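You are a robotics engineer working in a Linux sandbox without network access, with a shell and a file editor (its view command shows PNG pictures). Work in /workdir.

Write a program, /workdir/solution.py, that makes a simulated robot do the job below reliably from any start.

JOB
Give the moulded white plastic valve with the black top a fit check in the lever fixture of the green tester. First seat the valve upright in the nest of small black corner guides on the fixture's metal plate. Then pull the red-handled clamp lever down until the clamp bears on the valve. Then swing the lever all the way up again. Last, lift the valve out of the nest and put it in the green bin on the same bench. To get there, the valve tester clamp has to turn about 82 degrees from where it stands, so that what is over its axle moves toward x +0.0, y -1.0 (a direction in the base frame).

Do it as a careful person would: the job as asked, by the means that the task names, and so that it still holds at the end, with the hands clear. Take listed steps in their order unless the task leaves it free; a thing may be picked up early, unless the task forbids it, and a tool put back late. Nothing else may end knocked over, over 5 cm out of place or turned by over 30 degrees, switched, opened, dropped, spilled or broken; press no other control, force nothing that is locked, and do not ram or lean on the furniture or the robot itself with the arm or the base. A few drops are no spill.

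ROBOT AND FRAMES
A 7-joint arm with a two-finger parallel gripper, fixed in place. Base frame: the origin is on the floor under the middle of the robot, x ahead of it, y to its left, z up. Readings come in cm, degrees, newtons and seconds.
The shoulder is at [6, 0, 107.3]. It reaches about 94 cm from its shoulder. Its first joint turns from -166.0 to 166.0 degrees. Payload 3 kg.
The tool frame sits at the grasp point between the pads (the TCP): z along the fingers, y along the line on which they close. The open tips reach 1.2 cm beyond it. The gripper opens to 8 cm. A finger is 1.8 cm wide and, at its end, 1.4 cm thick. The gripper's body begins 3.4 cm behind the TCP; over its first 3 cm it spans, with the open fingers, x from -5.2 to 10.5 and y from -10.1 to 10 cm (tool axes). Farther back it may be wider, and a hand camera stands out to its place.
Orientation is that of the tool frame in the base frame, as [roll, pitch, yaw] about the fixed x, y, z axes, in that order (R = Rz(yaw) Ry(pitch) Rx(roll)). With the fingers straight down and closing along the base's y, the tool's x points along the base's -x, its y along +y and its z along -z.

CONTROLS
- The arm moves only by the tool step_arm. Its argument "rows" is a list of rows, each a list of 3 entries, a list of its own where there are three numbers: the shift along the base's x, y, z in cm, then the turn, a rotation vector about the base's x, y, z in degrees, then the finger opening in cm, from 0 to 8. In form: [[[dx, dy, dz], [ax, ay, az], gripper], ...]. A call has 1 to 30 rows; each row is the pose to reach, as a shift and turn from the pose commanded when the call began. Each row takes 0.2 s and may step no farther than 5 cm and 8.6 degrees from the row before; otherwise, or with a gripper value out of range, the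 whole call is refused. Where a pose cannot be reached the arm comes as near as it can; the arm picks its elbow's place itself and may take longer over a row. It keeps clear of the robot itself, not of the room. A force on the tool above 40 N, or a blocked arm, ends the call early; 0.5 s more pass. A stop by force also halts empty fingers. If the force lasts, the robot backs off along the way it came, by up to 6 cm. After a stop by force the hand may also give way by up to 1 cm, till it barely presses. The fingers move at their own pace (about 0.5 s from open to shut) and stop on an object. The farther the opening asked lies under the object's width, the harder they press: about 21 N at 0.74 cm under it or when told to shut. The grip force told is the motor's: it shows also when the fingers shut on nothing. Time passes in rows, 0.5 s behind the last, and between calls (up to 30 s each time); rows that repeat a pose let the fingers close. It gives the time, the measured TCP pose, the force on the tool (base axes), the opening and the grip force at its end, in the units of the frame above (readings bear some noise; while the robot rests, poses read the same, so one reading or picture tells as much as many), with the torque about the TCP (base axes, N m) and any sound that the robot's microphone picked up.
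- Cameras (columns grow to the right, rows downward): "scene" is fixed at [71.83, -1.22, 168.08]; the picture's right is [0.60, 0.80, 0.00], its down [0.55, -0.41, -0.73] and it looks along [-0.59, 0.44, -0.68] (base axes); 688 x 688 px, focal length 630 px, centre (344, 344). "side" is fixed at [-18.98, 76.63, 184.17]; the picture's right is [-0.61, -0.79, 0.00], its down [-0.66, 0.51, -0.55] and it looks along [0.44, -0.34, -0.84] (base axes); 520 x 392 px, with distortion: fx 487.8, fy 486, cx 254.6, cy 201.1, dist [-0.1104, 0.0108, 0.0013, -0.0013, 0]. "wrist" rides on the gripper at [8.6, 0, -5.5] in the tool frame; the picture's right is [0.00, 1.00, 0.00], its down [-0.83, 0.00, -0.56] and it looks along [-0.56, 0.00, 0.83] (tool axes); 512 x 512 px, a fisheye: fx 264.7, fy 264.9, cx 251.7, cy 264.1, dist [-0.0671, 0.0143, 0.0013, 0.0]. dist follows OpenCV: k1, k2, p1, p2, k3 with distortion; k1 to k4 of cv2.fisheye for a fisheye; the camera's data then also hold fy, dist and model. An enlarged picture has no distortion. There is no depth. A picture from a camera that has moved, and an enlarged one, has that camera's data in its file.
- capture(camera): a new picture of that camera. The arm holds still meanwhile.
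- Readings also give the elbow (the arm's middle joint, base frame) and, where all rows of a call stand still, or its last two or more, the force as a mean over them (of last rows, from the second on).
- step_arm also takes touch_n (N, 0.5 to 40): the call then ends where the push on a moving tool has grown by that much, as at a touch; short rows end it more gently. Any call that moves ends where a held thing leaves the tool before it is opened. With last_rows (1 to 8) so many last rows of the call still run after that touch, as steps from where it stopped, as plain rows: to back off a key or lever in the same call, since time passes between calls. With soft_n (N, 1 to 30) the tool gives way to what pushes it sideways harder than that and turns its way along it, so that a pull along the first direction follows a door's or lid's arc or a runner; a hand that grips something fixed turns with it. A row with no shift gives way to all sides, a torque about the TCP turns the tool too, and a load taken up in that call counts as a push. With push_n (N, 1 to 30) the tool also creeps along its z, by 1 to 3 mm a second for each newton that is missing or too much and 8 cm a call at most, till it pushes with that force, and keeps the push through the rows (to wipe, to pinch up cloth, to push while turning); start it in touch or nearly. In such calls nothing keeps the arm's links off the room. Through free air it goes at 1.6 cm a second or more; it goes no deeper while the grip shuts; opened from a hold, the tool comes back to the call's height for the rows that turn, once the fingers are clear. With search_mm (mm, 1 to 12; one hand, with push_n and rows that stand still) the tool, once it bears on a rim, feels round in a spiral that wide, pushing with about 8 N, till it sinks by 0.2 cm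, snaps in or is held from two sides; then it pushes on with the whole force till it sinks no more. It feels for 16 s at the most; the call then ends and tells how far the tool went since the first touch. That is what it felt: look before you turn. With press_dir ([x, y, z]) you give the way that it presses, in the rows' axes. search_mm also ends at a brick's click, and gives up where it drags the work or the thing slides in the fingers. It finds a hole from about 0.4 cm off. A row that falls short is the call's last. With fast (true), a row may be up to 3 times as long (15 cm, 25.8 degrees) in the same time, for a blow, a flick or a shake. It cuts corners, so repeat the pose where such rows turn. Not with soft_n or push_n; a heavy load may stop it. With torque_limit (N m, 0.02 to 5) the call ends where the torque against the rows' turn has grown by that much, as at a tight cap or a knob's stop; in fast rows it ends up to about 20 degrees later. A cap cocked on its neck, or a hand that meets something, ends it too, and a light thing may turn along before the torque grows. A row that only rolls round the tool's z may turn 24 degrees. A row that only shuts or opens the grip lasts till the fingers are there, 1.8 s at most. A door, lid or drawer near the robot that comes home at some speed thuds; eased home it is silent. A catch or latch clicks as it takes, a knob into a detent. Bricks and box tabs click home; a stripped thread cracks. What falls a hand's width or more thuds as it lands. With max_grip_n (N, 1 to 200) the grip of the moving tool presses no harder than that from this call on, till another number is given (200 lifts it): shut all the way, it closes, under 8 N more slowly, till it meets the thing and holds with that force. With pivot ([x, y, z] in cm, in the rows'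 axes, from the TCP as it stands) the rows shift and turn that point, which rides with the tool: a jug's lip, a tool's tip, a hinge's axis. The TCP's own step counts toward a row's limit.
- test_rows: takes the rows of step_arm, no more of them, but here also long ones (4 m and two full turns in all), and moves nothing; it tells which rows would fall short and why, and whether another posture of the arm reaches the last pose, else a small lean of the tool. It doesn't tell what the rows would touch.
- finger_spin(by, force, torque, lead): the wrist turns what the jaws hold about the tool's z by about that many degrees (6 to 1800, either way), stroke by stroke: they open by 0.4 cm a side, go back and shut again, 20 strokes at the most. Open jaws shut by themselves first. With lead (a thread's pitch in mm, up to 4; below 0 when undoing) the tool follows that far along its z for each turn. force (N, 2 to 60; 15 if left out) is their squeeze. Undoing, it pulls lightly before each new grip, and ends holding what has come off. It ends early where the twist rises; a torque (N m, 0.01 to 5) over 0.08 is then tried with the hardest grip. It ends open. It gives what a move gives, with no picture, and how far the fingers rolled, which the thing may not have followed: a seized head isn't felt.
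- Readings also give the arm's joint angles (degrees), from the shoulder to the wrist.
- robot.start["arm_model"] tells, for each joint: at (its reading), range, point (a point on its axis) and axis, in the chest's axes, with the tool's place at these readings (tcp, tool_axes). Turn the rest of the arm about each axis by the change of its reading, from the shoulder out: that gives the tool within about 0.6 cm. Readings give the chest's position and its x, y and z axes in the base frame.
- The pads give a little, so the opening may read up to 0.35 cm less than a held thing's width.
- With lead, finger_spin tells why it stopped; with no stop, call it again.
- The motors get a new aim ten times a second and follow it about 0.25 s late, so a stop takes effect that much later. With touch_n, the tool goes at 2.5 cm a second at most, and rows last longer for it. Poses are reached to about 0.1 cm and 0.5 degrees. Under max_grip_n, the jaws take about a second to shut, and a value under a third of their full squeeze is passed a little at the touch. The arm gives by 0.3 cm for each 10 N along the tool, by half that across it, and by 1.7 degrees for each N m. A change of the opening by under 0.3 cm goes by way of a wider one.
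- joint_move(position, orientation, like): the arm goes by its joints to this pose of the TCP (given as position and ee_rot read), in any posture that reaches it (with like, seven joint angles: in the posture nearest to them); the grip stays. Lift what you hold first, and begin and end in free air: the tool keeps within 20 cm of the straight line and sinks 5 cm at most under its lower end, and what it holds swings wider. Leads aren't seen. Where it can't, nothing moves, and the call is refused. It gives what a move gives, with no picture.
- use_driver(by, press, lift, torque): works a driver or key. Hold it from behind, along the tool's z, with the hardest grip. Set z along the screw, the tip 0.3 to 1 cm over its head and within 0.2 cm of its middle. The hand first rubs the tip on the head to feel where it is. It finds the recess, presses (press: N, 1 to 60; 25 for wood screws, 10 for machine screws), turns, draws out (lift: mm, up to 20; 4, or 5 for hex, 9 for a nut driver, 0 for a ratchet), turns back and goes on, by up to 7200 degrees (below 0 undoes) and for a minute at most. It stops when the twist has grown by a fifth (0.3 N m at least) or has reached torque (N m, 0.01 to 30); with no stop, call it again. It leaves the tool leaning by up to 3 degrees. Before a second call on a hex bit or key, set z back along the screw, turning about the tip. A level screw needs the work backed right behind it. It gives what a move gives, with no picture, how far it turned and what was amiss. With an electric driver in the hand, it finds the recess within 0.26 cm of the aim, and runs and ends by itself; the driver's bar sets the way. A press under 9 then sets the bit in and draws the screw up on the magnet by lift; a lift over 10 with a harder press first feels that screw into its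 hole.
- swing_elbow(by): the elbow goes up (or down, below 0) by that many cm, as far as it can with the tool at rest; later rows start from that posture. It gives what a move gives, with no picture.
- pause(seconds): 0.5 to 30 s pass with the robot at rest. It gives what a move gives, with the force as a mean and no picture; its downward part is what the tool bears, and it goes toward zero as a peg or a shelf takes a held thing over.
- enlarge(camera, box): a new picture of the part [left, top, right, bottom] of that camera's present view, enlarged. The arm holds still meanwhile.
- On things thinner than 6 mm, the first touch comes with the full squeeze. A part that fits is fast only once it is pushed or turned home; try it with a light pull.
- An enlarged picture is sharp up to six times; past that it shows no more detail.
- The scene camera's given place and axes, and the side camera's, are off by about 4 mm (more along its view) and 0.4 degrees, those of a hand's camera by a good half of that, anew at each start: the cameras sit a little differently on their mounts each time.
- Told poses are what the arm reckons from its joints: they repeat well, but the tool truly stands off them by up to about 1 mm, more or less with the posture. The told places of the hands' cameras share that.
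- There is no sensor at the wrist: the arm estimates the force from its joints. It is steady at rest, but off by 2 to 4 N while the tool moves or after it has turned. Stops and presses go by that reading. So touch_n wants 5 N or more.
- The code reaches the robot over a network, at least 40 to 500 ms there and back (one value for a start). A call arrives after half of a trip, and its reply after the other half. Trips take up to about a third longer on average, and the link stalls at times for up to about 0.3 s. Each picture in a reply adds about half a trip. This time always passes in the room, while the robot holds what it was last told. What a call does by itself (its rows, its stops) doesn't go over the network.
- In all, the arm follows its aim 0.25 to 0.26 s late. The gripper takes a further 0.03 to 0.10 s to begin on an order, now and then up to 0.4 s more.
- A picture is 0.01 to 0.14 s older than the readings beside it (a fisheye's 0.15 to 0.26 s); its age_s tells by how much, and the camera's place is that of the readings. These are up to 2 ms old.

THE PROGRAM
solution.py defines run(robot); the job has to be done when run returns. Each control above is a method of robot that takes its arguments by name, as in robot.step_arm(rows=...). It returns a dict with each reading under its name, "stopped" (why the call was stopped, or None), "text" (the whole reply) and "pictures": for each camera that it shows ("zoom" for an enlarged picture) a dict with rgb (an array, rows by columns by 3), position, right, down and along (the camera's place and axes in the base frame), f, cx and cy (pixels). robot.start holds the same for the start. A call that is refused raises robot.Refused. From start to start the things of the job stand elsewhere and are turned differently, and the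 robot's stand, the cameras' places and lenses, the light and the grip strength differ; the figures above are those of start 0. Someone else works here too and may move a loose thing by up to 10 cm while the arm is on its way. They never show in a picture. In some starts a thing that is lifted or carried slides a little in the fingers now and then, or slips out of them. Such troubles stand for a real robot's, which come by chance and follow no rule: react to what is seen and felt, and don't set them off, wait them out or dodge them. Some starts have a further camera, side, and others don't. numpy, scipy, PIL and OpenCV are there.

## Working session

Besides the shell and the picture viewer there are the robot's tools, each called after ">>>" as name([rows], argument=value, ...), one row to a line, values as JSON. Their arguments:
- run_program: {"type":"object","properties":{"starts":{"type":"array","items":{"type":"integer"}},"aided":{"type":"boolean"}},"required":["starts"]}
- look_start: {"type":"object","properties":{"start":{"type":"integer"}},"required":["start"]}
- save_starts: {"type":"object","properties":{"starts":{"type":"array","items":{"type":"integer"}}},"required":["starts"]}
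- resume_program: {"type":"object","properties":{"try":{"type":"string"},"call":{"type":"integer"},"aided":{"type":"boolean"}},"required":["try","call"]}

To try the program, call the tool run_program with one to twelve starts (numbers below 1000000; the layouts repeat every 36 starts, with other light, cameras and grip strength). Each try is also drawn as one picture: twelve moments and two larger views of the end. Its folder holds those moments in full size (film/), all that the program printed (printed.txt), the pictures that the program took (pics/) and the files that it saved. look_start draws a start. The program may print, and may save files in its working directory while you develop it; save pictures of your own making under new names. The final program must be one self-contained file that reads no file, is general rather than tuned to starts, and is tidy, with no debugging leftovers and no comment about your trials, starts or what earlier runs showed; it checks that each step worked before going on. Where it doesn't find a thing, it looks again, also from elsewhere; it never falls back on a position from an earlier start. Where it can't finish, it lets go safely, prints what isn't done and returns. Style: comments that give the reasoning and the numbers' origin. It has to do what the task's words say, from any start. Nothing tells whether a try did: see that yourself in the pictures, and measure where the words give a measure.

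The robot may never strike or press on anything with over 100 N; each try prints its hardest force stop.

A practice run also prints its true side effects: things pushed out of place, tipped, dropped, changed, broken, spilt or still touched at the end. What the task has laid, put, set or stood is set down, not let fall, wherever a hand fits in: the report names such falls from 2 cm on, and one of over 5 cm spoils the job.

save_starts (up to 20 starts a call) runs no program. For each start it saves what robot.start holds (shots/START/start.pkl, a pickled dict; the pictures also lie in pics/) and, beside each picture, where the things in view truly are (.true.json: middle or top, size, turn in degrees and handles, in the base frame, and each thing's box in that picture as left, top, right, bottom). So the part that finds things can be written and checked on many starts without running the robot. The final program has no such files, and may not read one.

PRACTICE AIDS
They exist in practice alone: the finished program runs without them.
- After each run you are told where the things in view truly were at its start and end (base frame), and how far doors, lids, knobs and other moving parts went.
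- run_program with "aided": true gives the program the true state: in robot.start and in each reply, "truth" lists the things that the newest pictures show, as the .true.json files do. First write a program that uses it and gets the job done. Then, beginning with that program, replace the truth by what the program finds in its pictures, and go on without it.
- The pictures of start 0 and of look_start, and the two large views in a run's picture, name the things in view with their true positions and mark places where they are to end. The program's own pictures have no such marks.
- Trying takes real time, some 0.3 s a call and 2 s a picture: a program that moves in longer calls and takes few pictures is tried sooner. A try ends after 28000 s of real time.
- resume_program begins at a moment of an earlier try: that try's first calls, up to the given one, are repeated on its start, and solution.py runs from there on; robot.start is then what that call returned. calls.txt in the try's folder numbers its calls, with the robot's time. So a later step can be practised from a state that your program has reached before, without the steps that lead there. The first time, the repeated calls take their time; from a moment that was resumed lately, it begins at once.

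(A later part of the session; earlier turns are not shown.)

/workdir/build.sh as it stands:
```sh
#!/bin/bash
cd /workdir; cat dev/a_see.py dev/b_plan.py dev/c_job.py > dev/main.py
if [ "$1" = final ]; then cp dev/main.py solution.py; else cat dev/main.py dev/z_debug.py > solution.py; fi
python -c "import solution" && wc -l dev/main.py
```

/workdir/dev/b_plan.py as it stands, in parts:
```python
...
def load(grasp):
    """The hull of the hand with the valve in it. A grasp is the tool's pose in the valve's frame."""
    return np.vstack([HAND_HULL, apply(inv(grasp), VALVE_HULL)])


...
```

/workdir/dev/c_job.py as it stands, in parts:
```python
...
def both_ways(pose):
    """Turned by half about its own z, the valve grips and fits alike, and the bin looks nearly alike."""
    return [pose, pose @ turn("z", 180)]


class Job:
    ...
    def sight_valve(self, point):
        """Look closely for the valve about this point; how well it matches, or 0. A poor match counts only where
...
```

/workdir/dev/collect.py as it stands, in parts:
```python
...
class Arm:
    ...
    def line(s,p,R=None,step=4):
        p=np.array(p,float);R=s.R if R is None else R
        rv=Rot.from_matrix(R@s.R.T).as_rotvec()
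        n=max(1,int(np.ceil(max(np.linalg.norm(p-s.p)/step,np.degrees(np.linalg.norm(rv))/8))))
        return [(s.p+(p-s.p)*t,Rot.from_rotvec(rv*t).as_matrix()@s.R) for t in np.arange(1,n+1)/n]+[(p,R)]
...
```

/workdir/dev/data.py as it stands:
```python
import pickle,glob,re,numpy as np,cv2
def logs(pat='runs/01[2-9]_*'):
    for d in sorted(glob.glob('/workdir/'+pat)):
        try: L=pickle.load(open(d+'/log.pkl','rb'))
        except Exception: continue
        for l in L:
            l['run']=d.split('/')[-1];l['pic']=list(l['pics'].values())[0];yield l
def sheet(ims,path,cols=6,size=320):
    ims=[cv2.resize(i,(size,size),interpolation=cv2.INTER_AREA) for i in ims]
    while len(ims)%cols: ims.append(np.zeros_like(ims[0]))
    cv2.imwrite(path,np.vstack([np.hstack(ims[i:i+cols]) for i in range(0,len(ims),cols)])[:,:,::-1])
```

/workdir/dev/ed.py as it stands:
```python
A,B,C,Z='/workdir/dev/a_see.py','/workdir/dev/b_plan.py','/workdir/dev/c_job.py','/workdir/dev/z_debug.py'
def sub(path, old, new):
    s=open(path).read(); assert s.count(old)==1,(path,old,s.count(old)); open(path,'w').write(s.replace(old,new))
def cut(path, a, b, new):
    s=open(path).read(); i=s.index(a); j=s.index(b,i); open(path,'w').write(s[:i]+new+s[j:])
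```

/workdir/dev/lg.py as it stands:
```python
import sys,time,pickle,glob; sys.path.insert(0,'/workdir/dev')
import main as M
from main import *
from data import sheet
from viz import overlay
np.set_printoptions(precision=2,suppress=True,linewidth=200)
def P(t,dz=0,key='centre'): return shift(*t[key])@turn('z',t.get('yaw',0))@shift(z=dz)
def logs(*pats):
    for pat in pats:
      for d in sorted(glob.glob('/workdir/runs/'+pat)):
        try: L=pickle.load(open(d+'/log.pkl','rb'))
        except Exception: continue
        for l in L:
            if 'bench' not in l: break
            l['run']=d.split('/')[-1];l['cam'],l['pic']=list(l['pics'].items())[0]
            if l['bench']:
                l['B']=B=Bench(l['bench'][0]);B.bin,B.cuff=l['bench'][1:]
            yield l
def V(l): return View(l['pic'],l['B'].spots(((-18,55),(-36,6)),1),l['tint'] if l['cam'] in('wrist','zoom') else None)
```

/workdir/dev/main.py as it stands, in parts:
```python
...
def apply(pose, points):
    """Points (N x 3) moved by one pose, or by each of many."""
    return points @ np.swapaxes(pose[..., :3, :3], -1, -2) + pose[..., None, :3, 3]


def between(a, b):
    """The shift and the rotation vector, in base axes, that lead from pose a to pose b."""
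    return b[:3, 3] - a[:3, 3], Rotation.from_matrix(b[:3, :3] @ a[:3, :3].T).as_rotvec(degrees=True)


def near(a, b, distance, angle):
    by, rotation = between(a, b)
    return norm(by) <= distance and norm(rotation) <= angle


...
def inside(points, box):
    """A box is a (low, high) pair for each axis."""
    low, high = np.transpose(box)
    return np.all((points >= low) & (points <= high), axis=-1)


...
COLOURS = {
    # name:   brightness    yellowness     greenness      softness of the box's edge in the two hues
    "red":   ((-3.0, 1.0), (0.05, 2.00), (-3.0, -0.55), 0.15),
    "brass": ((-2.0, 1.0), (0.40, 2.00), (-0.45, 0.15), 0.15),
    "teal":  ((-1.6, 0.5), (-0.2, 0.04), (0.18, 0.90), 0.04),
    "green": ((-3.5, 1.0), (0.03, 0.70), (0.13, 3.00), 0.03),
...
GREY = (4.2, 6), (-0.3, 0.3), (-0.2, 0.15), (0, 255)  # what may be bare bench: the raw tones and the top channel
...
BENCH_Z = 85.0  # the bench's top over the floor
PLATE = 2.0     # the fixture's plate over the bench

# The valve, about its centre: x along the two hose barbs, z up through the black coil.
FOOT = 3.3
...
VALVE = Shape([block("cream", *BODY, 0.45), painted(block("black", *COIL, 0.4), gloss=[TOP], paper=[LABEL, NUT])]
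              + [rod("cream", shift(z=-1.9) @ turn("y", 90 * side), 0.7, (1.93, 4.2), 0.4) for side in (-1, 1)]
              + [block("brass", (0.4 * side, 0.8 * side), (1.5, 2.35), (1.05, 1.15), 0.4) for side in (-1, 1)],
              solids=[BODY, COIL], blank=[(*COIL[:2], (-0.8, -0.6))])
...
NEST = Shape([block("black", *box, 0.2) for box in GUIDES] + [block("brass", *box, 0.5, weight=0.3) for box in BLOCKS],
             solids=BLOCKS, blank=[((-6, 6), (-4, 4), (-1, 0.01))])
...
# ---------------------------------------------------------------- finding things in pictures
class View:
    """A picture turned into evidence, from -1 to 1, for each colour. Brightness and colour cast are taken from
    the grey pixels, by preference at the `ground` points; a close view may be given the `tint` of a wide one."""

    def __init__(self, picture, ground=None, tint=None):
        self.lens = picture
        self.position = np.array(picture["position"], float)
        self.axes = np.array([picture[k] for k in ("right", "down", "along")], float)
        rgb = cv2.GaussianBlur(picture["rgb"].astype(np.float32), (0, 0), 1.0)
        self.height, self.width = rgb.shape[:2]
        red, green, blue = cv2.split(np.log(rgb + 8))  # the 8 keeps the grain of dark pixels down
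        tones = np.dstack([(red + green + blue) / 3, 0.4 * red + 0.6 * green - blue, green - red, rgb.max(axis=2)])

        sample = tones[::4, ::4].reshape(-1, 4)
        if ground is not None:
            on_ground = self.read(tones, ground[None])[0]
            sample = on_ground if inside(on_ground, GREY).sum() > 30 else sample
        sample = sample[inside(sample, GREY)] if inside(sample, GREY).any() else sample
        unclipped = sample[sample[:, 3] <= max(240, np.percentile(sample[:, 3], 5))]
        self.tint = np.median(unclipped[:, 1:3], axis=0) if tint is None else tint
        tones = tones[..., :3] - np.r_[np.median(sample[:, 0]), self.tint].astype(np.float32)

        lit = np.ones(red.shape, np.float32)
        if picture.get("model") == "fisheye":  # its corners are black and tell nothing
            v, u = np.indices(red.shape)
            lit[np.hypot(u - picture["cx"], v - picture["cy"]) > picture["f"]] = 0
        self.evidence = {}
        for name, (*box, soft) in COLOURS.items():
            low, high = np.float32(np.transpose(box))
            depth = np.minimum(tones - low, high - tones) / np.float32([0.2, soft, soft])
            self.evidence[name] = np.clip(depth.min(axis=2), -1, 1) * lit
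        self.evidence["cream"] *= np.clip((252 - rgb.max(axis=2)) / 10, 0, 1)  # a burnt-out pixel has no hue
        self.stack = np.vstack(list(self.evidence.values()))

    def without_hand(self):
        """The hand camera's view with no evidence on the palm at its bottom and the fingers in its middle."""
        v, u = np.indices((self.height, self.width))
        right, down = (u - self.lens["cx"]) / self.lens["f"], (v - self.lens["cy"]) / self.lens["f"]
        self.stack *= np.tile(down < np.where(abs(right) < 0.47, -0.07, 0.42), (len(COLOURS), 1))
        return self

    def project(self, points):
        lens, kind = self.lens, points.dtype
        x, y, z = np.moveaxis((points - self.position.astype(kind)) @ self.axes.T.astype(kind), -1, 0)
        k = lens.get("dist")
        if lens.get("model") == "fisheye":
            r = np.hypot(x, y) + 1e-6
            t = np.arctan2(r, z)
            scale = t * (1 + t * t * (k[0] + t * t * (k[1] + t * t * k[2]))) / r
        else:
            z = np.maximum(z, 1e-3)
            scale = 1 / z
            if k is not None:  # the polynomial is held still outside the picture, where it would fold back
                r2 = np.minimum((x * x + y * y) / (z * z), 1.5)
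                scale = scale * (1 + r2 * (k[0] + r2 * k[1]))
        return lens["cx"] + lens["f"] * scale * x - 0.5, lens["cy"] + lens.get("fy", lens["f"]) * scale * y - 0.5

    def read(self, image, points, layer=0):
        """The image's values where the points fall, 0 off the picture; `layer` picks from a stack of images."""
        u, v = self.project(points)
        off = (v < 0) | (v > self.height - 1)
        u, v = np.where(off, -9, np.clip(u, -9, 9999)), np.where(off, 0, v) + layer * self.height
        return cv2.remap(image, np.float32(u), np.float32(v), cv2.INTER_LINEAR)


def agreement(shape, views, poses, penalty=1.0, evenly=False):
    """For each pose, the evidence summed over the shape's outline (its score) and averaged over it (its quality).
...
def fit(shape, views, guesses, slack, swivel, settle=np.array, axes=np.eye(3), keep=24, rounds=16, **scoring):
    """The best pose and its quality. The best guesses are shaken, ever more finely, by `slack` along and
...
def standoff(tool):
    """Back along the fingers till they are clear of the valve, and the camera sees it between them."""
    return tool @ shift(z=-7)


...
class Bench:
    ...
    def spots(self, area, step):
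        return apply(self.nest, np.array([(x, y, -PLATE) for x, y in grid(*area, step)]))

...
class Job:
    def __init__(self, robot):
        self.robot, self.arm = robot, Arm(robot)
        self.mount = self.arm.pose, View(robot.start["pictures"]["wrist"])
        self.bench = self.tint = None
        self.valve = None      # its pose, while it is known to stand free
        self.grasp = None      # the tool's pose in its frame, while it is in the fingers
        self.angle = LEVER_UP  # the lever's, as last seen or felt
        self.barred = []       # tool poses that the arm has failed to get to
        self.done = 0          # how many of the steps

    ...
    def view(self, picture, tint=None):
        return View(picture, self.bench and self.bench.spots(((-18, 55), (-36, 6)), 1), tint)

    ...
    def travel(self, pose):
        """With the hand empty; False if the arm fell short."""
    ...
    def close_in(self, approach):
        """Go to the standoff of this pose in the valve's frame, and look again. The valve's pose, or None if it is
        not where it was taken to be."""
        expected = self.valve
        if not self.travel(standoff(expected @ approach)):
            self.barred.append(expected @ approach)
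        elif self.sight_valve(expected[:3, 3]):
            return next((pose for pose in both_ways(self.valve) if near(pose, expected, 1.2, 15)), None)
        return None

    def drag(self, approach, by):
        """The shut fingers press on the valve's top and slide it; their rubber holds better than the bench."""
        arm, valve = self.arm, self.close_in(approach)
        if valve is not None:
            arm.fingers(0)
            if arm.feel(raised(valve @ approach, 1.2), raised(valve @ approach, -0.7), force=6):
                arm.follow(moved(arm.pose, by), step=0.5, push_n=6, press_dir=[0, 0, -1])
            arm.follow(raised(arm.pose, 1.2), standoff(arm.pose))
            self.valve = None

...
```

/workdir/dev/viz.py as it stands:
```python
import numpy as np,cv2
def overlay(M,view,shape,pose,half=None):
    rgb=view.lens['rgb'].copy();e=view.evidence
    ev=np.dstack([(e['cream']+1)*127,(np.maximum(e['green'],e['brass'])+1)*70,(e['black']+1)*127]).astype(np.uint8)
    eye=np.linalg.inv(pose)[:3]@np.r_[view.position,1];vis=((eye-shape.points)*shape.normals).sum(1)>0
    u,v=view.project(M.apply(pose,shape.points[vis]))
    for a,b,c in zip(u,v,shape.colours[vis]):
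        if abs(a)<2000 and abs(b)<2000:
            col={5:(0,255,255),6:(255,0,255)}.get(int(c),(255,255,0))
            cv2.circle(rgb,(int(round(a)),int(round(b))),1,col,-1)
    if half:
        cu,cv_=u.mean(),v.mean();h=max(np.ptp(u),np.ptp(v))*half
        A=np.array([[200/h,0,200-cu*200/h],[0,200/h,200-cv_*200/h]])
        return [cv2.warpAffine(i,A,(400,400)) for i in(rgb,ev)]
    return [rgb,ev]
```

```bash
cd /workdir/dev && cat > e34.py <<'EOF'
from lg import *
ims=[]
for run,ts in(('034_start567890',(38,67)),('034_start62',(36,)),('034_start75',(36,68)),('034_start82',(33,))):
  for l in logs(run):
    if l['tag']=='sight_valve' and any(abs(l['clock']-t)<1.5 for t in ts):
        v=V(l);t=l['T']['solenoid valve']
        a,b=overlay(M,v,VALVE,P(t));print(run,l['clock'],agreement(VALVE,[v],both_ways(P(t))).T, (inv(l['B'].nest)@l['tool'])[:3,3],apply(inv(l['B'].nest),v.position[None]),apply(inv(l['B'].nest),np.array([t['centre']])),l['valve'] is not None and l['valve'][:3,3]-t['centre'])
        ims+=[l['pic']['rgb'].copy(),a,b]
sheet(ims,'/tmp/s.png',6,320)
EOF
python3 e34.py; cd ..; for r in 62 75 82; do grep -v "  arc" runs/034_start$r/trace.txt | cut -c1-150 | sed -n 5,20p; echo; done
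```

```text
034_start567890 38.1 [[0.03 0.32]
 [0.05 0.42]] [ -6.75 -31.92   9.58] [[-14.11 -25.72  12.86]] [[ -5.44 -33.08   1.3 ]] [-0.05  0.1   0.  ]
034_start567890 67.4 [[0.04 0.34]
 [0.05 0.42]] [ -6.65 -32.08   9.66] [[-14.21 -26.15  12.91]] [[ -5.44 -33.08   1.3 ]] [ 0.1  -0.03  0.  ]
034_start62 35.7 [[0.04 0.44]
 [0.03 0.39]] [ -6.65 -31.78   9.61] [[-14.28 -25.95  12.9 ]] [[  1.43 -27.92   1.3 ]] [-6.76 -4.93  0.  ]
034_start75 35.6 [[0.15 0.67]
 [0.13 0.53]] [ -4.26 -33.19   8.95] [[  5.64 -31.82   9.73]] [[ -0.87 -28.86   1.3 ]] [-6.69 -4.72  0.  ]
034_start82 32.9 [[0.06 0.74]
 [0.05 0.64]] [ -2.69 -28.68   9.57] [[  6.09 -32.36  12.88]] [[ -4.81 -19.     1.3 ]] [ 0.59 -9.    0.  ]
   23 joints [ 41. -19.  18. 120.   6.  77. -33.]
   23 loose [0.92, 0.92, 0.86, 0.86] bin [ 49.  -16.9  -2. ] yaw 148 tilt 0 err [0.  0.2] -2 cuff [ -7. -25.] 
   23 valve [0.79, 0.78] [ -5.3 -32.9   1.3] yaw -128 tilt 0 err [-0.1  0.1] 1
   23 grasp ('side -0 lean 14 at [0.  0.  1.5]', -113, 'skew', 0) 2
   36 elbow [ 31. -44.  56. 161.  27.  57.  97.] [ 50. -33.  35. 162.   8.  52. 113.] 0.06 None
   36 valve [0.71, 0.71, 0.71] [  1.7 -28.3   1.3] yaw -131 tilt 0 err [ 0.3 -0.4] 1
   36 pick False 5.99 [ 50. -33.  35. 162.   8.  52. 113.] 0.24
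   36 grasp ('side 180 lean 14 at [0.  0.  1.5]', 73, 'skew', 0) 2
   49 elbow [ 92. -26. -36. 160.  -2.  40. -78.] [ 85. -24. -28. 160.   4.  40. -83.] 0.01 None
   49 valve [0.79, 0.79] [  1.2 -27.7   1.3] yaw -133 tilt 0 err [-0.3  0.2] -2
   58 pick True 3.19 [ 89. -17. -28. 161.  11.  31. -84.] 0.00
   61 held [0.85, 0.91] fit [0.  0.2 1.7] side 180 lean 33 a true [0.7 0.  1.4] 0 tcp [ -1.4 -18.    6.7]  
   67 held [0.86, 0.87] fit [ 0.5 -0.   1.3] side 180 lean 15 a true [ 0.7 -0.   1.4] 0 tcp [-0.5 -6.4  7.6] yaw 
   72 held [0.84, 0.83] fit [0.6 0.1 1.2] side 180 lean 14 a true [ 0.7 -0.   1.3] 0 tcp [-0.  -0.5  8.1] yaw 
   78 carry True 3.19 [-0.1  0.1  4.8] yaw - [ 1.2 -0.4  0.5]
   84 valve [0.82, 0.82] [ 0.  -0.2  3.3] yaw -178 tilt 0 err [0.  0.3] 2

   23 loose [0.94, 0.94, 0.89, 0.89] bin [ 42.1 -20.2  -2. ] yaw -74 tilt 0 err [-0.1  0.1] 0 cuff [ -9.  -25.2] 
   23 valve [0.87, 0.85] [ -7.5 -33.6   1.3] yaw 97 tilt 0 err [-0.3 -0. ] 0
   23 grasp ('side -0 lean 28 at [0.  0.  1.5]', 99, 'skew', 0) 2
   36 elbow [ 102.  -31.  -35.  163.   10.   56. -121.] [  75.  -26.   -6.  162.   26.   60. -134.] 0.01 None
   36 valve [0.38, 0.38, 0.42] None 
   36 pick False 6.00 [  75.  -26.   -6.  162.   26.   60. -134.] 0.99
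   47 elbow [ 48. -38.  29. 144.  19.  71. -24.] [ 71. -33.  10. 144.   6.  68. -12.] 0.04 None
   47 joints [ 71. -33.  10. 144.   6.  68. -12.]
   47 loose [0.7, 0.7, 0.86, 0.87] bin [ 42.3 -20.3  -2. ] yaw -75 tilt 0 err [0.1 0. ] 0 cuff [ -9.  -25.2] 
   47 valve [0.85, 0.84] [ -1.  -28.8   1.3] yaw 100 tilt 0 err [-0.1  0.1] 0
   47 grasp ('side -0 lean 14 at [0.  0.  1.5]', 113, 'skew', 0) 2
   57 valve [0.91, 0.89] [ -1.2 -28.7   1.3] yaw 100 tilt 0 err [-0.3  0.1] 0
   68 pick False 6.00 [  92.  -25.  -22.  153.    3.   57. -120.] 0.00
   76 joints [ 70. -33.  11. 144.   6.  68. -13.]
   76 loose [0.7, 0.7, 0.87, 0.87] bin [ 42.4 -20.3  -2. ] yaw -75 tilt 0 err [0.2 0. ] -0 cuff [ -9.  -25.2] 
   76 valve [0.81, 0.79] [ -1.4 -28.7   1.3] yaw 101 tilt 0 err [-0.2  0.1] -0

   18 nest [0.69] err [-0.1 -0.2] 0
   24 elbow [111. -14. -42. 112.  -9.  78. -18.] [111. -14. -42. 112.  -9.  78. -18.] 0.02 None
   24 joints [111. -14. -42. 112.  -9.  78. -18.]
   24 loose [0.89, 0.89, 0.99, 0.99] bin [ 37.2 -23.1  -2. ] yaw -169 tilt 0 err [0.2 0.1] 1 cuff [-17.6 -25. ] 
   24 valve [0.84, 0.83] [ -4.2 -28.    1.3] yaw -113 tilt 0 err [-0.  -0.2] -0
   24 grasp ('side 180 lean 14 at [0.  0.  1.5]', 81, 'skew', 0) 2
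   33 elbow [127. -28. -60. 153. -14.  42. -77.] [ 97. -17. -28. 153.   9.  42. -94.] 0.05 None
   33 valve [0.71, 0.8, 0.8] [ -4.9 -18.8   1.3] yaw -107 tilt 0 err [-0.1  0.2] 1
   33 pick False 6.00 [ 97. -17. -28. 153.   9.  42. -94.] 0.00
   33 grasp ('side 180 lean 14 at [0.  0.  1.5]', 84, 'skew', 0) 2
   39 elbow [ 101.   -0.  -27.  136.   20.   45. -103.] [ 101.   -0.  -27.  136.   20.   45. -103.] 0.01 None
   39 valve [0.75, 0.76] [ -4.7 -19.    1.3] yaw -107 tilt 0 err [0.1 0. ] -0
   47 pick True 3.20 [ 100.    4.  -24.  137.   24.   41. -105.] 0.00
   50 held [0.85, 0.86] fit [0.2 0.  1.4] side 180 lean 17 a true [0.2 0.  1.4] 0 tcp [ -7.2 -13.1   6.9]  
   55 held [0.83, 0.72] fit [ 0.9 -0.   0.6] side 180 lean 8 at true [0.3 0.  1.5] 0 tcp [-0.  -0.5  8.1] yaw 
   60 carry True 3.20 [ 0.1 -0.   4.8] yaw - [ 0.6  0.3 -0.4]
```

View /tmp/s.png

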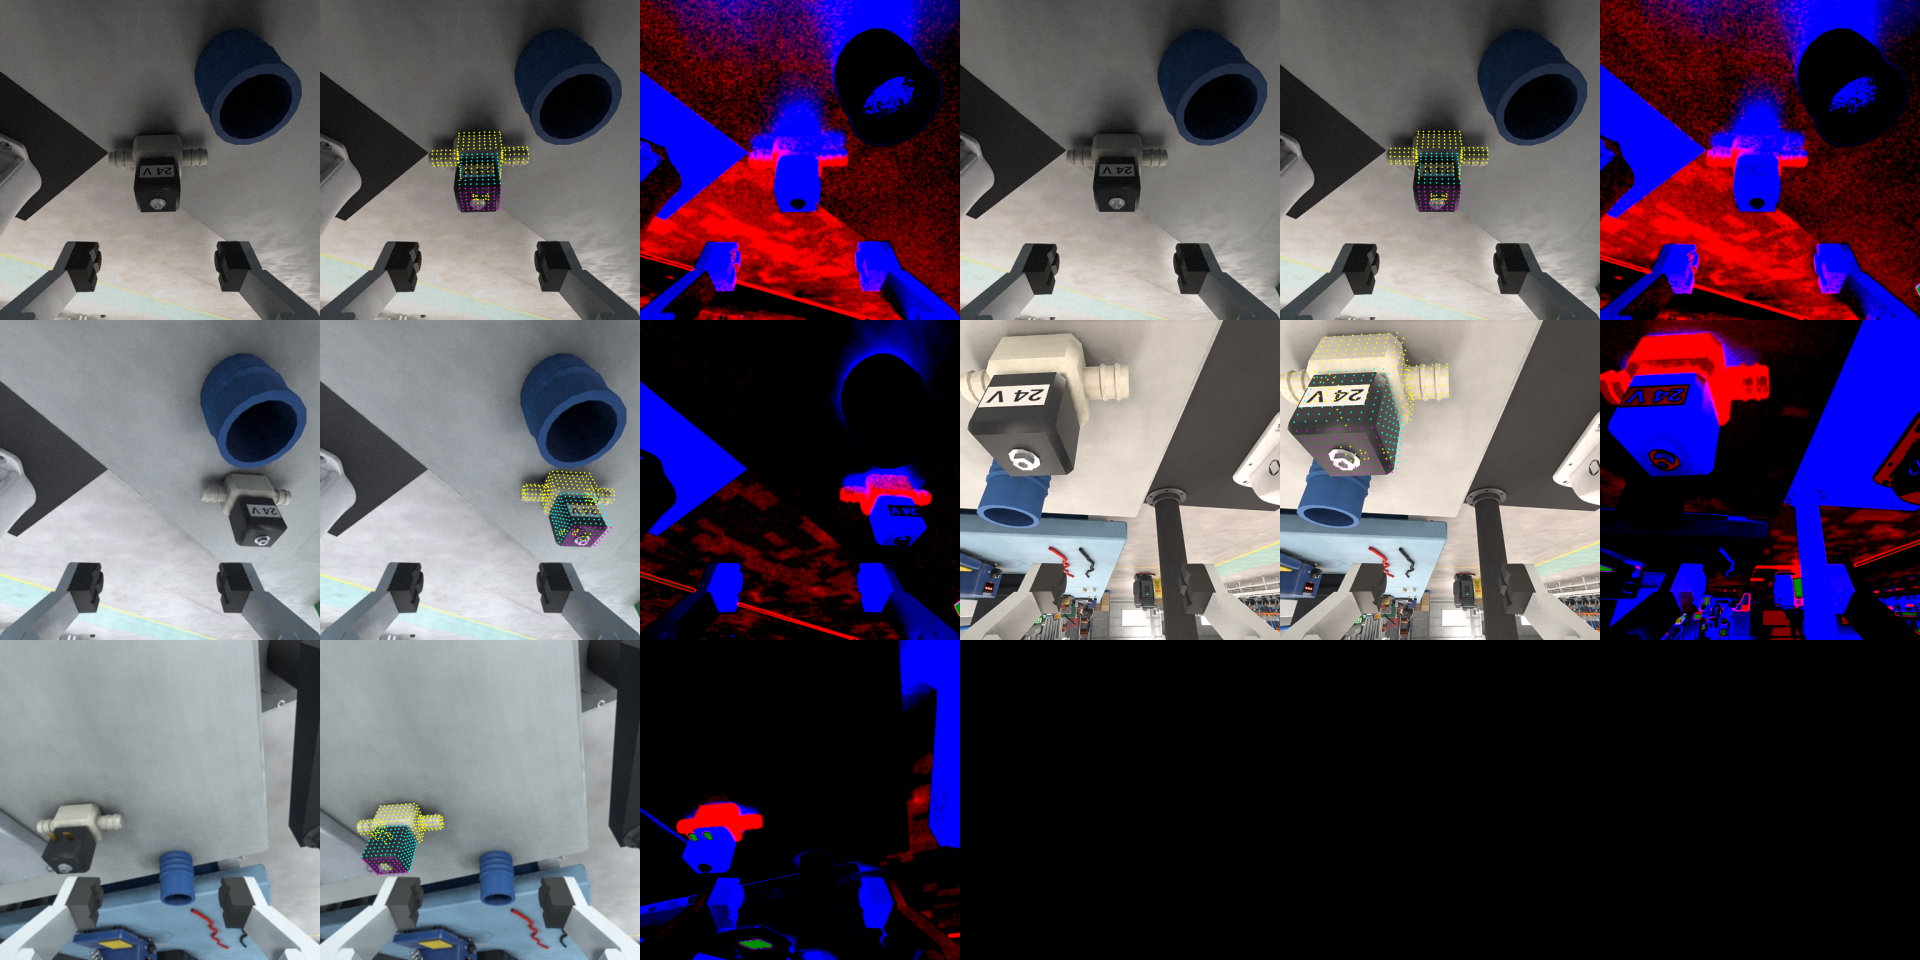

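```bash
cd /workdir/dev && cat > e35.py <<'EOF'
from lg import *
D=pickle.load(open('/tmp/outl.pkl','rb'))
ims=[];seen=set()
for d in D[::-1]:
    key=tuple(np.round(d['nest'][:2,3]/3))
    if key in seen or abs(d['tool'][0]-8)>1: continue
    seen.add(key)
    v=View(d['pic'])
    X,Y=np.meshgrid(np.arange(-30,70,.2),np.arange(20,-50,-.2))
    p=apply(d['nest'],np.stack([X,Y,X*0-2],-1))
    im=v.read(d['pic']['rgb'],p).copy()
    for x in(-21,):cv2.line(im,(int((x+30)/.2),0),(int((x+30)/.2),350),(255,0,0),1)
    for y in(-38,):cv2.line(im,(0,int((20-y)/.2)),(500,int((20-y)/.2)),(255,0,0),1)
    ims.append(im)
    if len(ims)==9:break
cv2.imwrite('/tmp/s.png',np.vstack([np.hstack(ims[i:i+3]) for i in(0,3,6)])[:,:,::-1])
EOF
python3 e35.py; cd ..; grep -n "" runs/034_start75/calls.txt | sed -n 24,40p | tr '\n' ';'; ls runs/034_start75/pics | grep png | tr '\n' ' ' | cut -c1-400
```

```text
24:24 57.6 s enlarge;25:25 63.0 s step_arm;26:26 64.3 s step_arm;27:27 65.6 s step_arm;28:28 67.0 s step_arm;29:29 68.5 s step_arm;30:30 73.6 s step_arm;31:31 75.5 s step_arm;32:32 75.7 s capture;33:33 76.8 s enlarge;34:34 78.6 s test_rows;35:35 83.8 s step_arm;36:36 85.7 s step_arm;37:37 86.0 s enlarge;38:38 91.4 s step_arm;39:39 92.5 s step_arm;40:40 93.8 s step_arm;000_scene.png 000_side.png 000_wrist.png 005_wrist.png 006_zoom.png 009_zoom.png 012_wrist.png 013_zoom.png 019_zoom.png 024_wrist.png 025_zoom.png 031_zoom.png 042_wrist.png 043_zoom.png 049_zoom.png 061_wrist.png 062_zoom.png 067_zoom.png 074_wrist.png 075_scene.png 078_wrist.png 079_scene.png 082_wrist.png 083_scene.png 091_zoom.png 094_wrist.png 095_scene.png 124_wrist.png 125_scene.png 127_zo
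```

View /tmp/s.png

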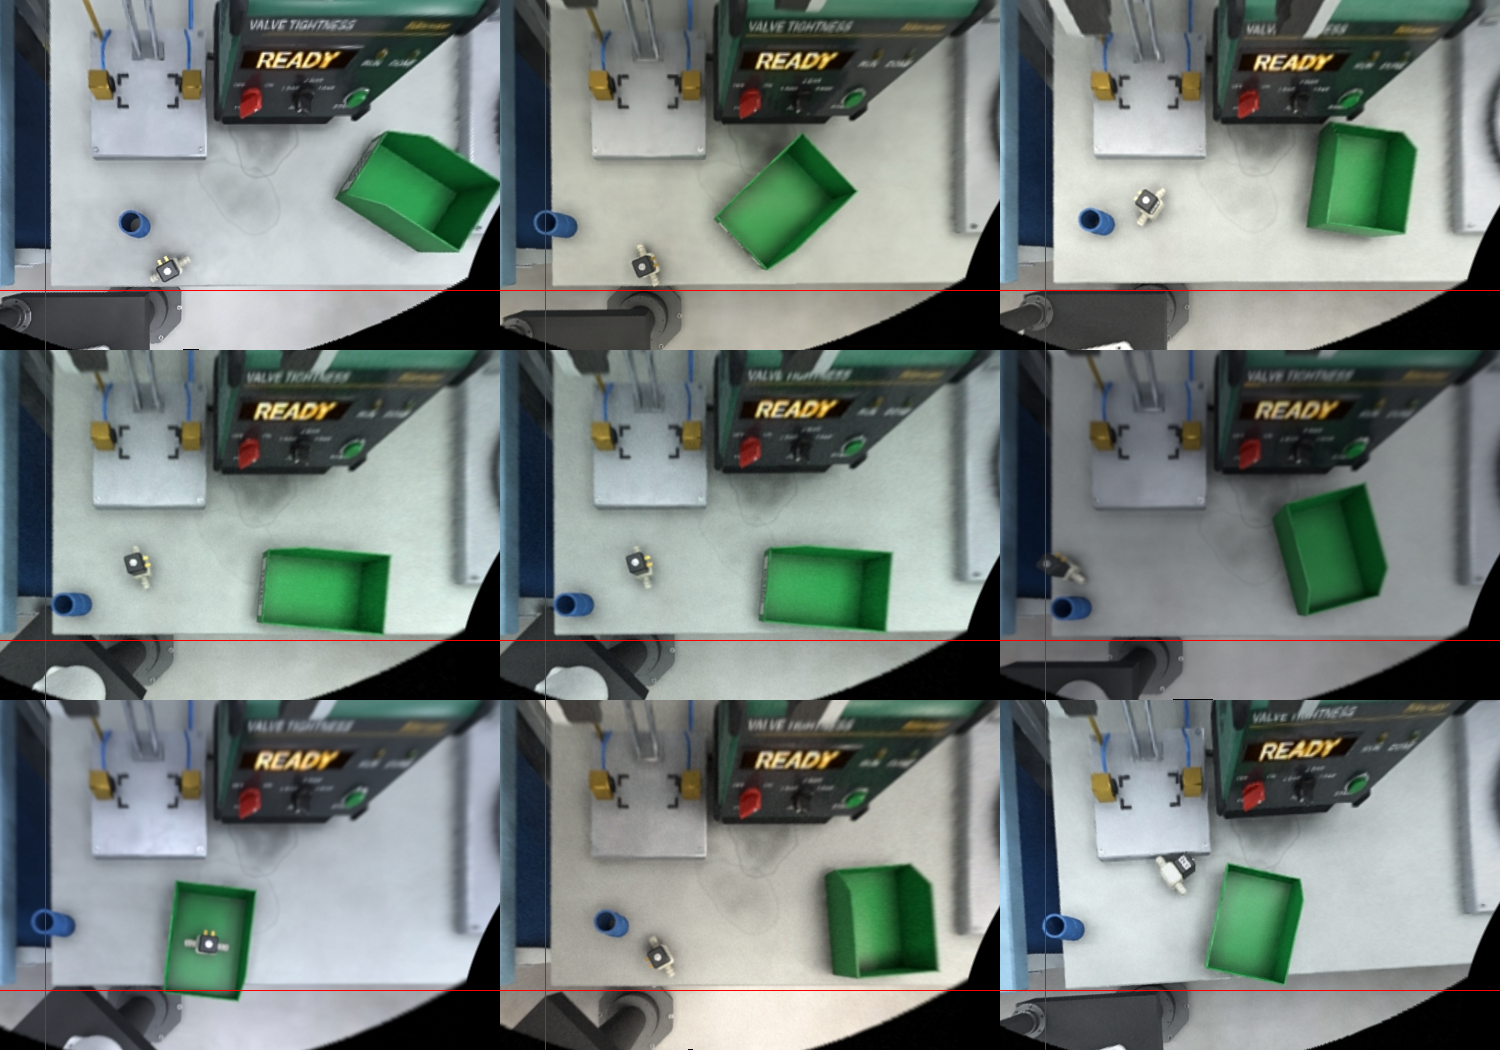

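```bash
cd /workdir/dev && cp main.py /tmp/main_old.py && python3 - <<'EOF'
from ed import *
cut(A,'''class View:''','''    def project(self, points):''','''class View:
    """A picture turned into evidence, from -1 to 1, for each colour. Brightness and colour cast are taken from
    the grey pixels: those on the bench, once the `nest` tells where that is. A close view may be given the `tint`
    of a wide one."""

    def __init__(self, picture, nest=None, tint=None):
        self.lens = picture
        self.position = np.array(picture["position"], float)
        self.axes = np.array([picture[k] for k in ("right", "down", "along")], float)
        rgb = cv2.GaussianBlur(picture["rgb"].astype(np.float32), (0, 0), 1.0)
        self.height, self.width = rgb.shape[:2]
        red, green, blue = cv2.split(np.log(rgb + 8))  # the 8 keeps the grain of dark pixels down
        tones = np.dstack([(red + green + blue) / 3, 0.4 * red + 0.6 * green - blue, green - red, rgb.max(axis=2)])

        # Each pixel's line of sight, leaving out the lens's distortion. A fisheye's corners are black.
        v, u = np.indices(red.shape)
        self.right, self.down = (u - picture["cx"]) / picture["f"], (v - picture["cy"]) / picture["f"]
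        off_axis, fisheye = np.hypot(self.right, self.down) + 1e-6, picture.get("model") == "fisheye"
        lit = on_bench = off_axis < (1 if fisheye else np.inf)
        if nest is not None:
            rays = np.dstack([self.right, self.down, off_axis / (np.tan(off_axis) if fisheye else off_axis)]) @ self.axes
            ends = self.position + rays * (BENCH_Z - self.position[2]) / np.minimum(rays[..., 2:], -1e-6)
            on_bench = lit & inside(apply(inv(nest), ends)[..., :2], BENCH_TOP)

        grey = inside(tones, GREY)
        sample = tones[next(mask for mask in (grey & on_bench, grey, lit) if mask.mean() > 0.01)]
        unclipped = sample[sample[:, 3] <= max(240, np.percentile(sample[:, 3], 5))]
        self.tint = np.median(unclipped[:, 1:3], axis=0) if tint is None else tint
        tones = tones[..., :3] - np.r_[np.median(sample[:, 0]), self.tint].astype(np.float32)

        self.evidence = {}
        for name, (*box, soft) in COLOURS.items():
            low, high = np.float32(np.transpose(box))
            depth = np.minimum(tones - low, high - tones) / np.float32([0.2, soft, soft])
            self.evidence[name] = np.clip(depth.min(axis=2), -1, 1) * lit
        # A burnt-out pixel has no hue, and the floor beyond the bench is cream too.
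        self.evidence["cream"] *= np.clip((252 - rgb.max(axis=2)) / 10, 0, 1) * on_bench
        self.stack = np.vstack(list(self.evidence.values()))

    def without_hand(self):
        """The hand camera's view with no evidence on the palm at its bottom and the fingers in its middle."""
        self.stack *= np.tile(self.down < np.where(abs(self.right) < 0.47, -0.07, 0.42), (len(COLOURS), 1))
        return self

''')
sub(A,'''PLATE = 2.0     # the fixture's plate over the bench
''','''PLATE = 2.0     # the fixture's plate over the bench
BENCH_TOP = (-20, 100), (-37.5, 14)  # in the nest frame
''')
sub(C,'''View(picture, self.bench and self.bench.spots(((-18, 55), (-36, 6)), 1), tint)''','''View(picture, self.bench and self.bench.nest, tint)''')
EOF
sed -i "s/def V(l): .*/def V(l): return View(l['pic'],l['B'].nest,l['tint'] if l['cam'] in('wrist','zoom') else None)/" lg.py
cd .. && ./build.sh && cd dev && cat > e36.py <<'EOF'
from lg import *
import importlib.util
sp=importlib.util.spec_from_file_location('old','/tmp/main_old.py');O=importlib.util.module_from_spec(sp);sp.loader.exec_module(O)
R={};rng=np.random.default_rng(0);tt=0
for l in logs('02[4-9]*','03*'):
    if not l['bench'] or 'solenoid valve' not in l['T']: continue
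    t=l['T']['solenoid valve'];tint=l['tint'] if l['cam'] in('wrist','zoom') else None
    tag=l['tag']
    if tag not in('sight_valve','measure_nest','look_from'): continue
    t0=time.process_time();vn=V(l);tt=time.process_time()-t0
    vo=O.View(l['pic'],l['B'].spots(((-18,55),(-36,6)),1),tint)
    if tag=='sight_valve':
        if t['tilt']>5: continue
        u,w=vn.project(np.array([t['centre']]))
        if not(30<u[0]<vn.width-30 and 30<w[0]<vn.height-30): continue
        G=P(t);out=[]
        for v in(vo,vn):
            p,q=fit(VALVE,[v],both_ways(G),(.6,.6,0),(0,0,6),rounds=5);out+=[q,norm(between(p,G)[0])]
    elif tag=='measure_nest':
        G=P(l['T']['valve tester nest'],key='top');out=[]
        for v in(vo,vn):
            p,q=fit(NEST,[v],[G],(.3,.3,0),(0,0,1),rounds=4);out+=[q,norm(between(p,G)[0])]
    else:
        out=[*vo.tint,*vn.tint]
    R.setdefault(tag,[]).append((l['run'],round(l['clock']),*out))
pickle.dump(R,open('/tmp/r36.pkl','wb'))
print('view time',tt)
for tag in('sight_valve','measure_nest'):
    a=np.array([r[2:] for r in R[tag]]);print(tag,len(a));print(np.percentile(a,[0,1,5,50,95,99,100],axis=0).T)
    for i in list(np.argsort(a[:,2]-a[:,0])[:6])+list(np.argsort(a[:,2])[:6]): print('  ',R[tag][i][:2],a[i])
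a=np.array([r[2:] for r in R['look_from']]);print('tint diff',np.percentile(a[:,2:]-a[:,:2],[0,5,50,95,100],axis=0).T*100)
EOF
time timeout 570 python3 e36.py
```

```text
1122 dev/main.py
real	9m30.016s
user	9m16.302s
sys	0m18.318s
```

```bash
cd /workdir/dev && sed -i "s/for l in logs('02\[4-9\]\*','03\*'):/for l in logs(*sys.argv[1:]):/; s#/tmp/r36.pkl'#/tmp/r36_%s.pkl'%sys.argv[1][:3]#" e36.py && (OMP_NUM_THREADS=1 timeout 560 python3 e36.py '025*' '027*' '034*' > /tmp/o1.txt 2>&1 & OMP_NUM_THREADS=1 timeout 560 python3 e36.py '031*' '032*' > /tmp/o2.txt 2>&1; wait); cat /tmp/o1.txt /tmp/o2.txt
```

```text
view time 0.3282198730000232
sight_valve 227
[[0.52 0.54 0.56 0.83 0.92 0.94 0.96]
 [0.02 0.02 0.08 0.28 0.63 0.77 0.78]
 [0.51 0.52 0.53 0.84 0.92 0.94 0.96]
 [0.02 0.03 0.06 0.28 0.59 0.77 0.78]]
   ('027_start57', 40) [0.9  0.19 0.82 0.2 ]
   ('034_start567890', 348) [0.56 0.56 0.52 0.36]
   ('034_start567890', 144) [0.56 0.56 0.52 0.35]
   ('034_start567890', 297) [0.57 0.52 0.53 0.33]
   ('034_start567890', 323) [0.56 0.47 0.52 0.29]
   ('034_start567890', 246) [0.57 0.52 0.54 0.3 ]
   ('034_start567890', 38) [0.54 0.54 0.51 0.32]
   ('027_start60', 204) [0.52 0.21 0.52 0.21]
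   ('034_start567890', 144) [0.56 0.56 0.52 0.35]
   ('034_start567890', 374) [0.55 0.52 0.52 0.32]
   ('034_start567890', 348) [0.56 0.56 0.52 0.36]
   ('034_start567890', 323) [0.56 0.47 0.52 0.29]
measure_nest 36
[[0.56 0.59 0.65 0.69 0.73 0.74 0.74]
 [0.06 0.08 0.13 0.3  0.55 0.56 0.56]
 [0.56 0.59 0.64 0.69 0.73 0.73 0.74]
 [0.07 0.08 0.14 0.3  0.55 0.57 0.57]]
   ('034_start74', 7) [0.69 0.25 0.66 0.25]
   ('027_start53', 26) [0.7  0.3  0.68 0.29]
   ('027_start59', 9) [0.71 0.55 0.7  0.55]
   ('027_start60', 10) [0.67 0.26 0.66 0.26]
   ('034_start62', 10) [0.7  0.06 0.68 0.07]
   ('034_start75', 11) [0.73 0.3  0.72 0.3 ]
   ('034_start70', 18) [0.56 0.38 0.56 0.38]
   ('034_start70', 12) [0.65 0.46 0.64 0.46]
   ('027_start58', 18) [0.65 0.26 0.65 0.25]
   ('027_start60', 17) [0.65 0.14 0.65 0.15]
   ('027_start60', 10) [0.67 0.26 0.66 0.26]
   ('034_start74', 7) [0.69 0.25 0.66 0.25]
tint diff [[-0.39 -0.14  0.    0.15  0.37]
 [-0.48 -0.25 -0.04  0.11  0.22]]
view time 0.29810155500001656
sight_valve 185
[[-0.36  0.35  0.47  0.81  0.91  0.93  0.96]
 [ 0.01  0.02  0.07  0.28  0.66  0.83  2.47]
 [-0.36  0.35  0.47  0.82  0.91  0.93  0.96]
 [ 0.01  0.02  0.07  0.29  0.65  0.83  2.47]]
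   ('032_start83', 207) [0.83 0.42 0.78 0.41]
   ('031_start67', 163) [0.88 0.71 0.84 0.73]
   ('032_start78', 156) [0.8  0.2  0.77 0.2 ]
   ('031_start64', 37) [0.82 0.19 0.79 0.18]
   ('032_start78', 182) [0.74 0.26 0.72 0.26]
   ('031_start66', 38) [0.84 0.35 0.81 0.41]
   ('031_start68', 298) [-0.36  0.14 -0.36  0.14]
   ('031_start68', 285) [0.34 0.23 0.34 0.23]
   ('031_start68', 461) [0.35 0.3  0.35 0.3 ]
   ('031_start68', 380) [0.36 0.16 0.36 0.16]
   ('031_start68', 315) [0.4  0.24 0.4  0.24]
   ('031_start68', 327) [0.43 0.25 0.43 0.25]
measure_nest 48
[[0.53 0.54 0.57 0.69 0.73 0.73 0.74]
 [0.06 0.06 0.11 0.26 0.6  0.66 0.71]
 [0.53 0.54 0.58 0.68 0.72 0.73 0.73]
 [0.06 0.06 0.11 0.26 0.6  0.66 0.71]]
   ('032_start74', 10) [0.69 0.26 0.67 0.26]
   ('032_start78', 10) [0.68 0.17 0.66 0.17]
   ('032_start77', 6) [0.69 0.12 0.68 0.11]
   ('031_start61', 8) [0.72 0.19 0.7  0.19]
   ('032_start75', 11) [0.73 0.32 0.72 0.33]
   ('031_start67', 9) [0.73 0.61 0.72 0.6 ]
   ('032_start68', 14) [0.53 0.12 0.53 0.12]
   ('031_start68', 17) [0.54 0.14 0.54 0.14]
   ('031_start70', 19) [0.55 0.39 0.55 0.38]
   ('032_start84', 15) [0.61 0.13 0.61 0.13]
   ('031_start68', 10) [0.62 0.16 0.62 0.16]
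   ('031_start69', 8) [0.63 0.43 0.62 0.43]
tint diff [[-0.62 -0.36 -0.    0.23  0.68]
 [-1.88 -0.58 -0.04  0.13  0.24]]
```

```bash
cd /workdir/dev && cat > e37.py <<'EOF'
from lg import *
ims=[];n=0
_fit=M.fit
def f(*a,**k):
    r=_fit(*a,**k);print('   fit %.2f score %.4f'%(r[1],agreement(a[0],a[1],[r[0]])[0,0]),(inv(B.nest)@r[0])[:3,3],'tilt %.0f'%np.degrees(np.arccos(r[0][2,2].clip(-1,1))));global last;last=r[0];return r
M.fit=f
for l in logs('034_start567890'):
    if l['tag']=='sight_valve' and l['pic']['position'][2]<105 and n<3:
        v=V(l);t=l['T']['solenoid valve'];B=l['B'];n+=1;print(l['clock'])
        j=Job.__new__(Job);j.bench=B;j.zoom=lambda p,r:v
        print(j.sight_valve(l['valve'][:3,3]))
        ims+=overlay(M,v,VALVE,last)
        rgb=l['pic']['rgb'].astype(float)
        for name,p in(('body',(0,-1.63,-2)),('body+',(0,1.63,-2)),('bench',(0,6,-3.3)),('bench-',(0,-6,-3.3)),('coil',(0,0,0))):
            print('  ',name,v.read(cv2.blur(rgb,(5,5)).astype(np.float32),apply(P(t),np.array([p]))[None])[0,0])
sheet(ims,'/tmp/s.png',6,320)
EOF
python3 e37.py
```

```text
38.1
   fit 0.51 score 0.0538 [ -5.37 -33.41   1.3 ] tilt 0
   fit 0.53 score 0.0553 [ -5.32 -33.44   1.45] tilt 4
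0.51200604
   body [41.85 42.68 41.26]
   body+ [42.44 43.72 45.14]
   bench [23.68 23.97 23.78]
   bench- [84.86 83.56 81.25]
   coil [31.14 33.07 34.65]
52.6
   fit 0.55 score 0.0415 [ -5.34 -33.12   1.3 ] tilt 0
   fit 0.55 score 0.0415 [ -5.34 -33.12   1.3 ] tilt 0
   fit 0.57 score 0.0422 [ -5.33 -33.17   1.37] tilt 2
0.5529688
   body [73.18 73.87 72.18]
   body+ [101.09  96.82  94.61]
   bench [142.31 141.73 138.73]
   bench- [125.04 125.62 122.52]
   coil [74.65 71.37 70.83]
67.4
   fit 0.53 score 0.0560 [ -5.29 -33.39   1.3 ] tilt 0
   fit 0.53 score 0.0562 [ -5.3  -33.38   1.32] tilt 0
0.5286475
   body [46.81 47.39 46.24]
   body+ [25.77 27.59 28.17]
   bench [29.43 28.89 30.92]
   bench- [91.6  90.27 87.78]
   coil [23.38 24.86 25.81]
```

View /tmp/s.png

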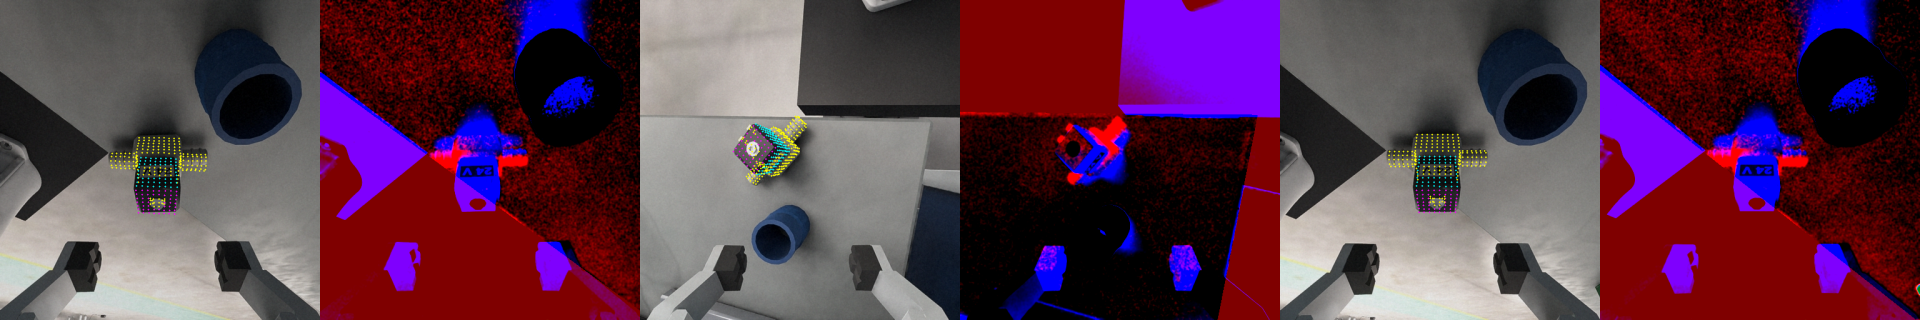

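```bash
cd /workdir/dev && python3 - <<'EOF'
from ed import *
sub(A,'''        self.evidence["cream"] *= np.clip((252 - rgb.max(axis=2)) / 10, 0, 1) * on_bench
''','''        self.evidence["cream"] = np.minimum(self.evidence["cream"] * np.clip((252 - peak) / 10, 0, 1), on_bench)
''')
sub(A,'''        tones = np.dstack([(red + green + blue) / 3, 0.4 * red + 0.6 * green - blue, green - red, rgb.max(axis=2)])
''','''        peak = rgb.max(axis=2)
        tones = np.dstack([(red + green + blue) / 3, 0.4 * red + 0.6 * green - blue, green - red, peak])
''')
sub(A,'''            rays = np.dstack([self.right, self.down, off_axis / (np.tan(off_axis) if fisheye else off_axis)]) @ self.axes
''','''            ahead = off_axis / np.tan(off_axis) if fisheye else np.ones(red.shape)
            rays = np.dstack([self.right, self.down, ahead]) @ self.axes
''')
cut(C,'''        """Go to the standoff of this pose''','''    def drag(self''','''        """Go to the standoff of this pose in the valve's frame, and look again. The valve's pose; or None if the arm
        falls short or the valve is not seen where it was taken to be, and then the next try comes another way."""
        expected = self.valve
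        if self.travel(standoff(expected @ approach)) and self.sight_valve(expected[:3, 3]):
            for pose in both_ways(self.valve):
                if near(pose, expected, 1.2, 15):
                    return pose
        self.barred.append(expected @ approach)
        return None

''')
sub(C,"# tool poses that the arm has failed to get to","# tool poses in which the hand has failed to get to the valve")
EOF
cd .. && ./build.sh && awk 'length>120' dev/main.py; cd dev; python3 e37.py | grep -v -E "body|bench|coil"; python3 - <<'EOF'
from lg import *
l=next(x for x in logs('034_start82') if x['tag']=='sight_valve');t=time.process_time();v=V(l);print(time.process_time()-t,v.stack.dtype,v.stack.shape)
EOF
```

```text
1125 dev/main.py
38.1
   fit 0.51 score 0.0538 [ -5.37 -33.42   1.3 ] tilt 0
   fit 0.53 score 0.0553 [ -5.32 -33.43   1.45] tilt 4
0.51199937
52.6
   fit 0.55 score 0.0415 [ -5.34 -33.12   1.3 ] tilt 0
   fit 0.55 score 0.0415 [ -5.34 -33.12   1.3 ] tilt 0
   fit 0.57 score 0.0422 [ -5.32 -33.16   1.38] tilt 2
0.5531852
67.4
   fit 0.53 score 0.0560 [ -5.34 -33.41   1.3 ] tilt 0
   fit 0.53 score 0.0560 [ -5.34 -33.41   1.3 ] tilt 0
0.52771187
0.29446047499999994 float32 (4608, 512)
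```

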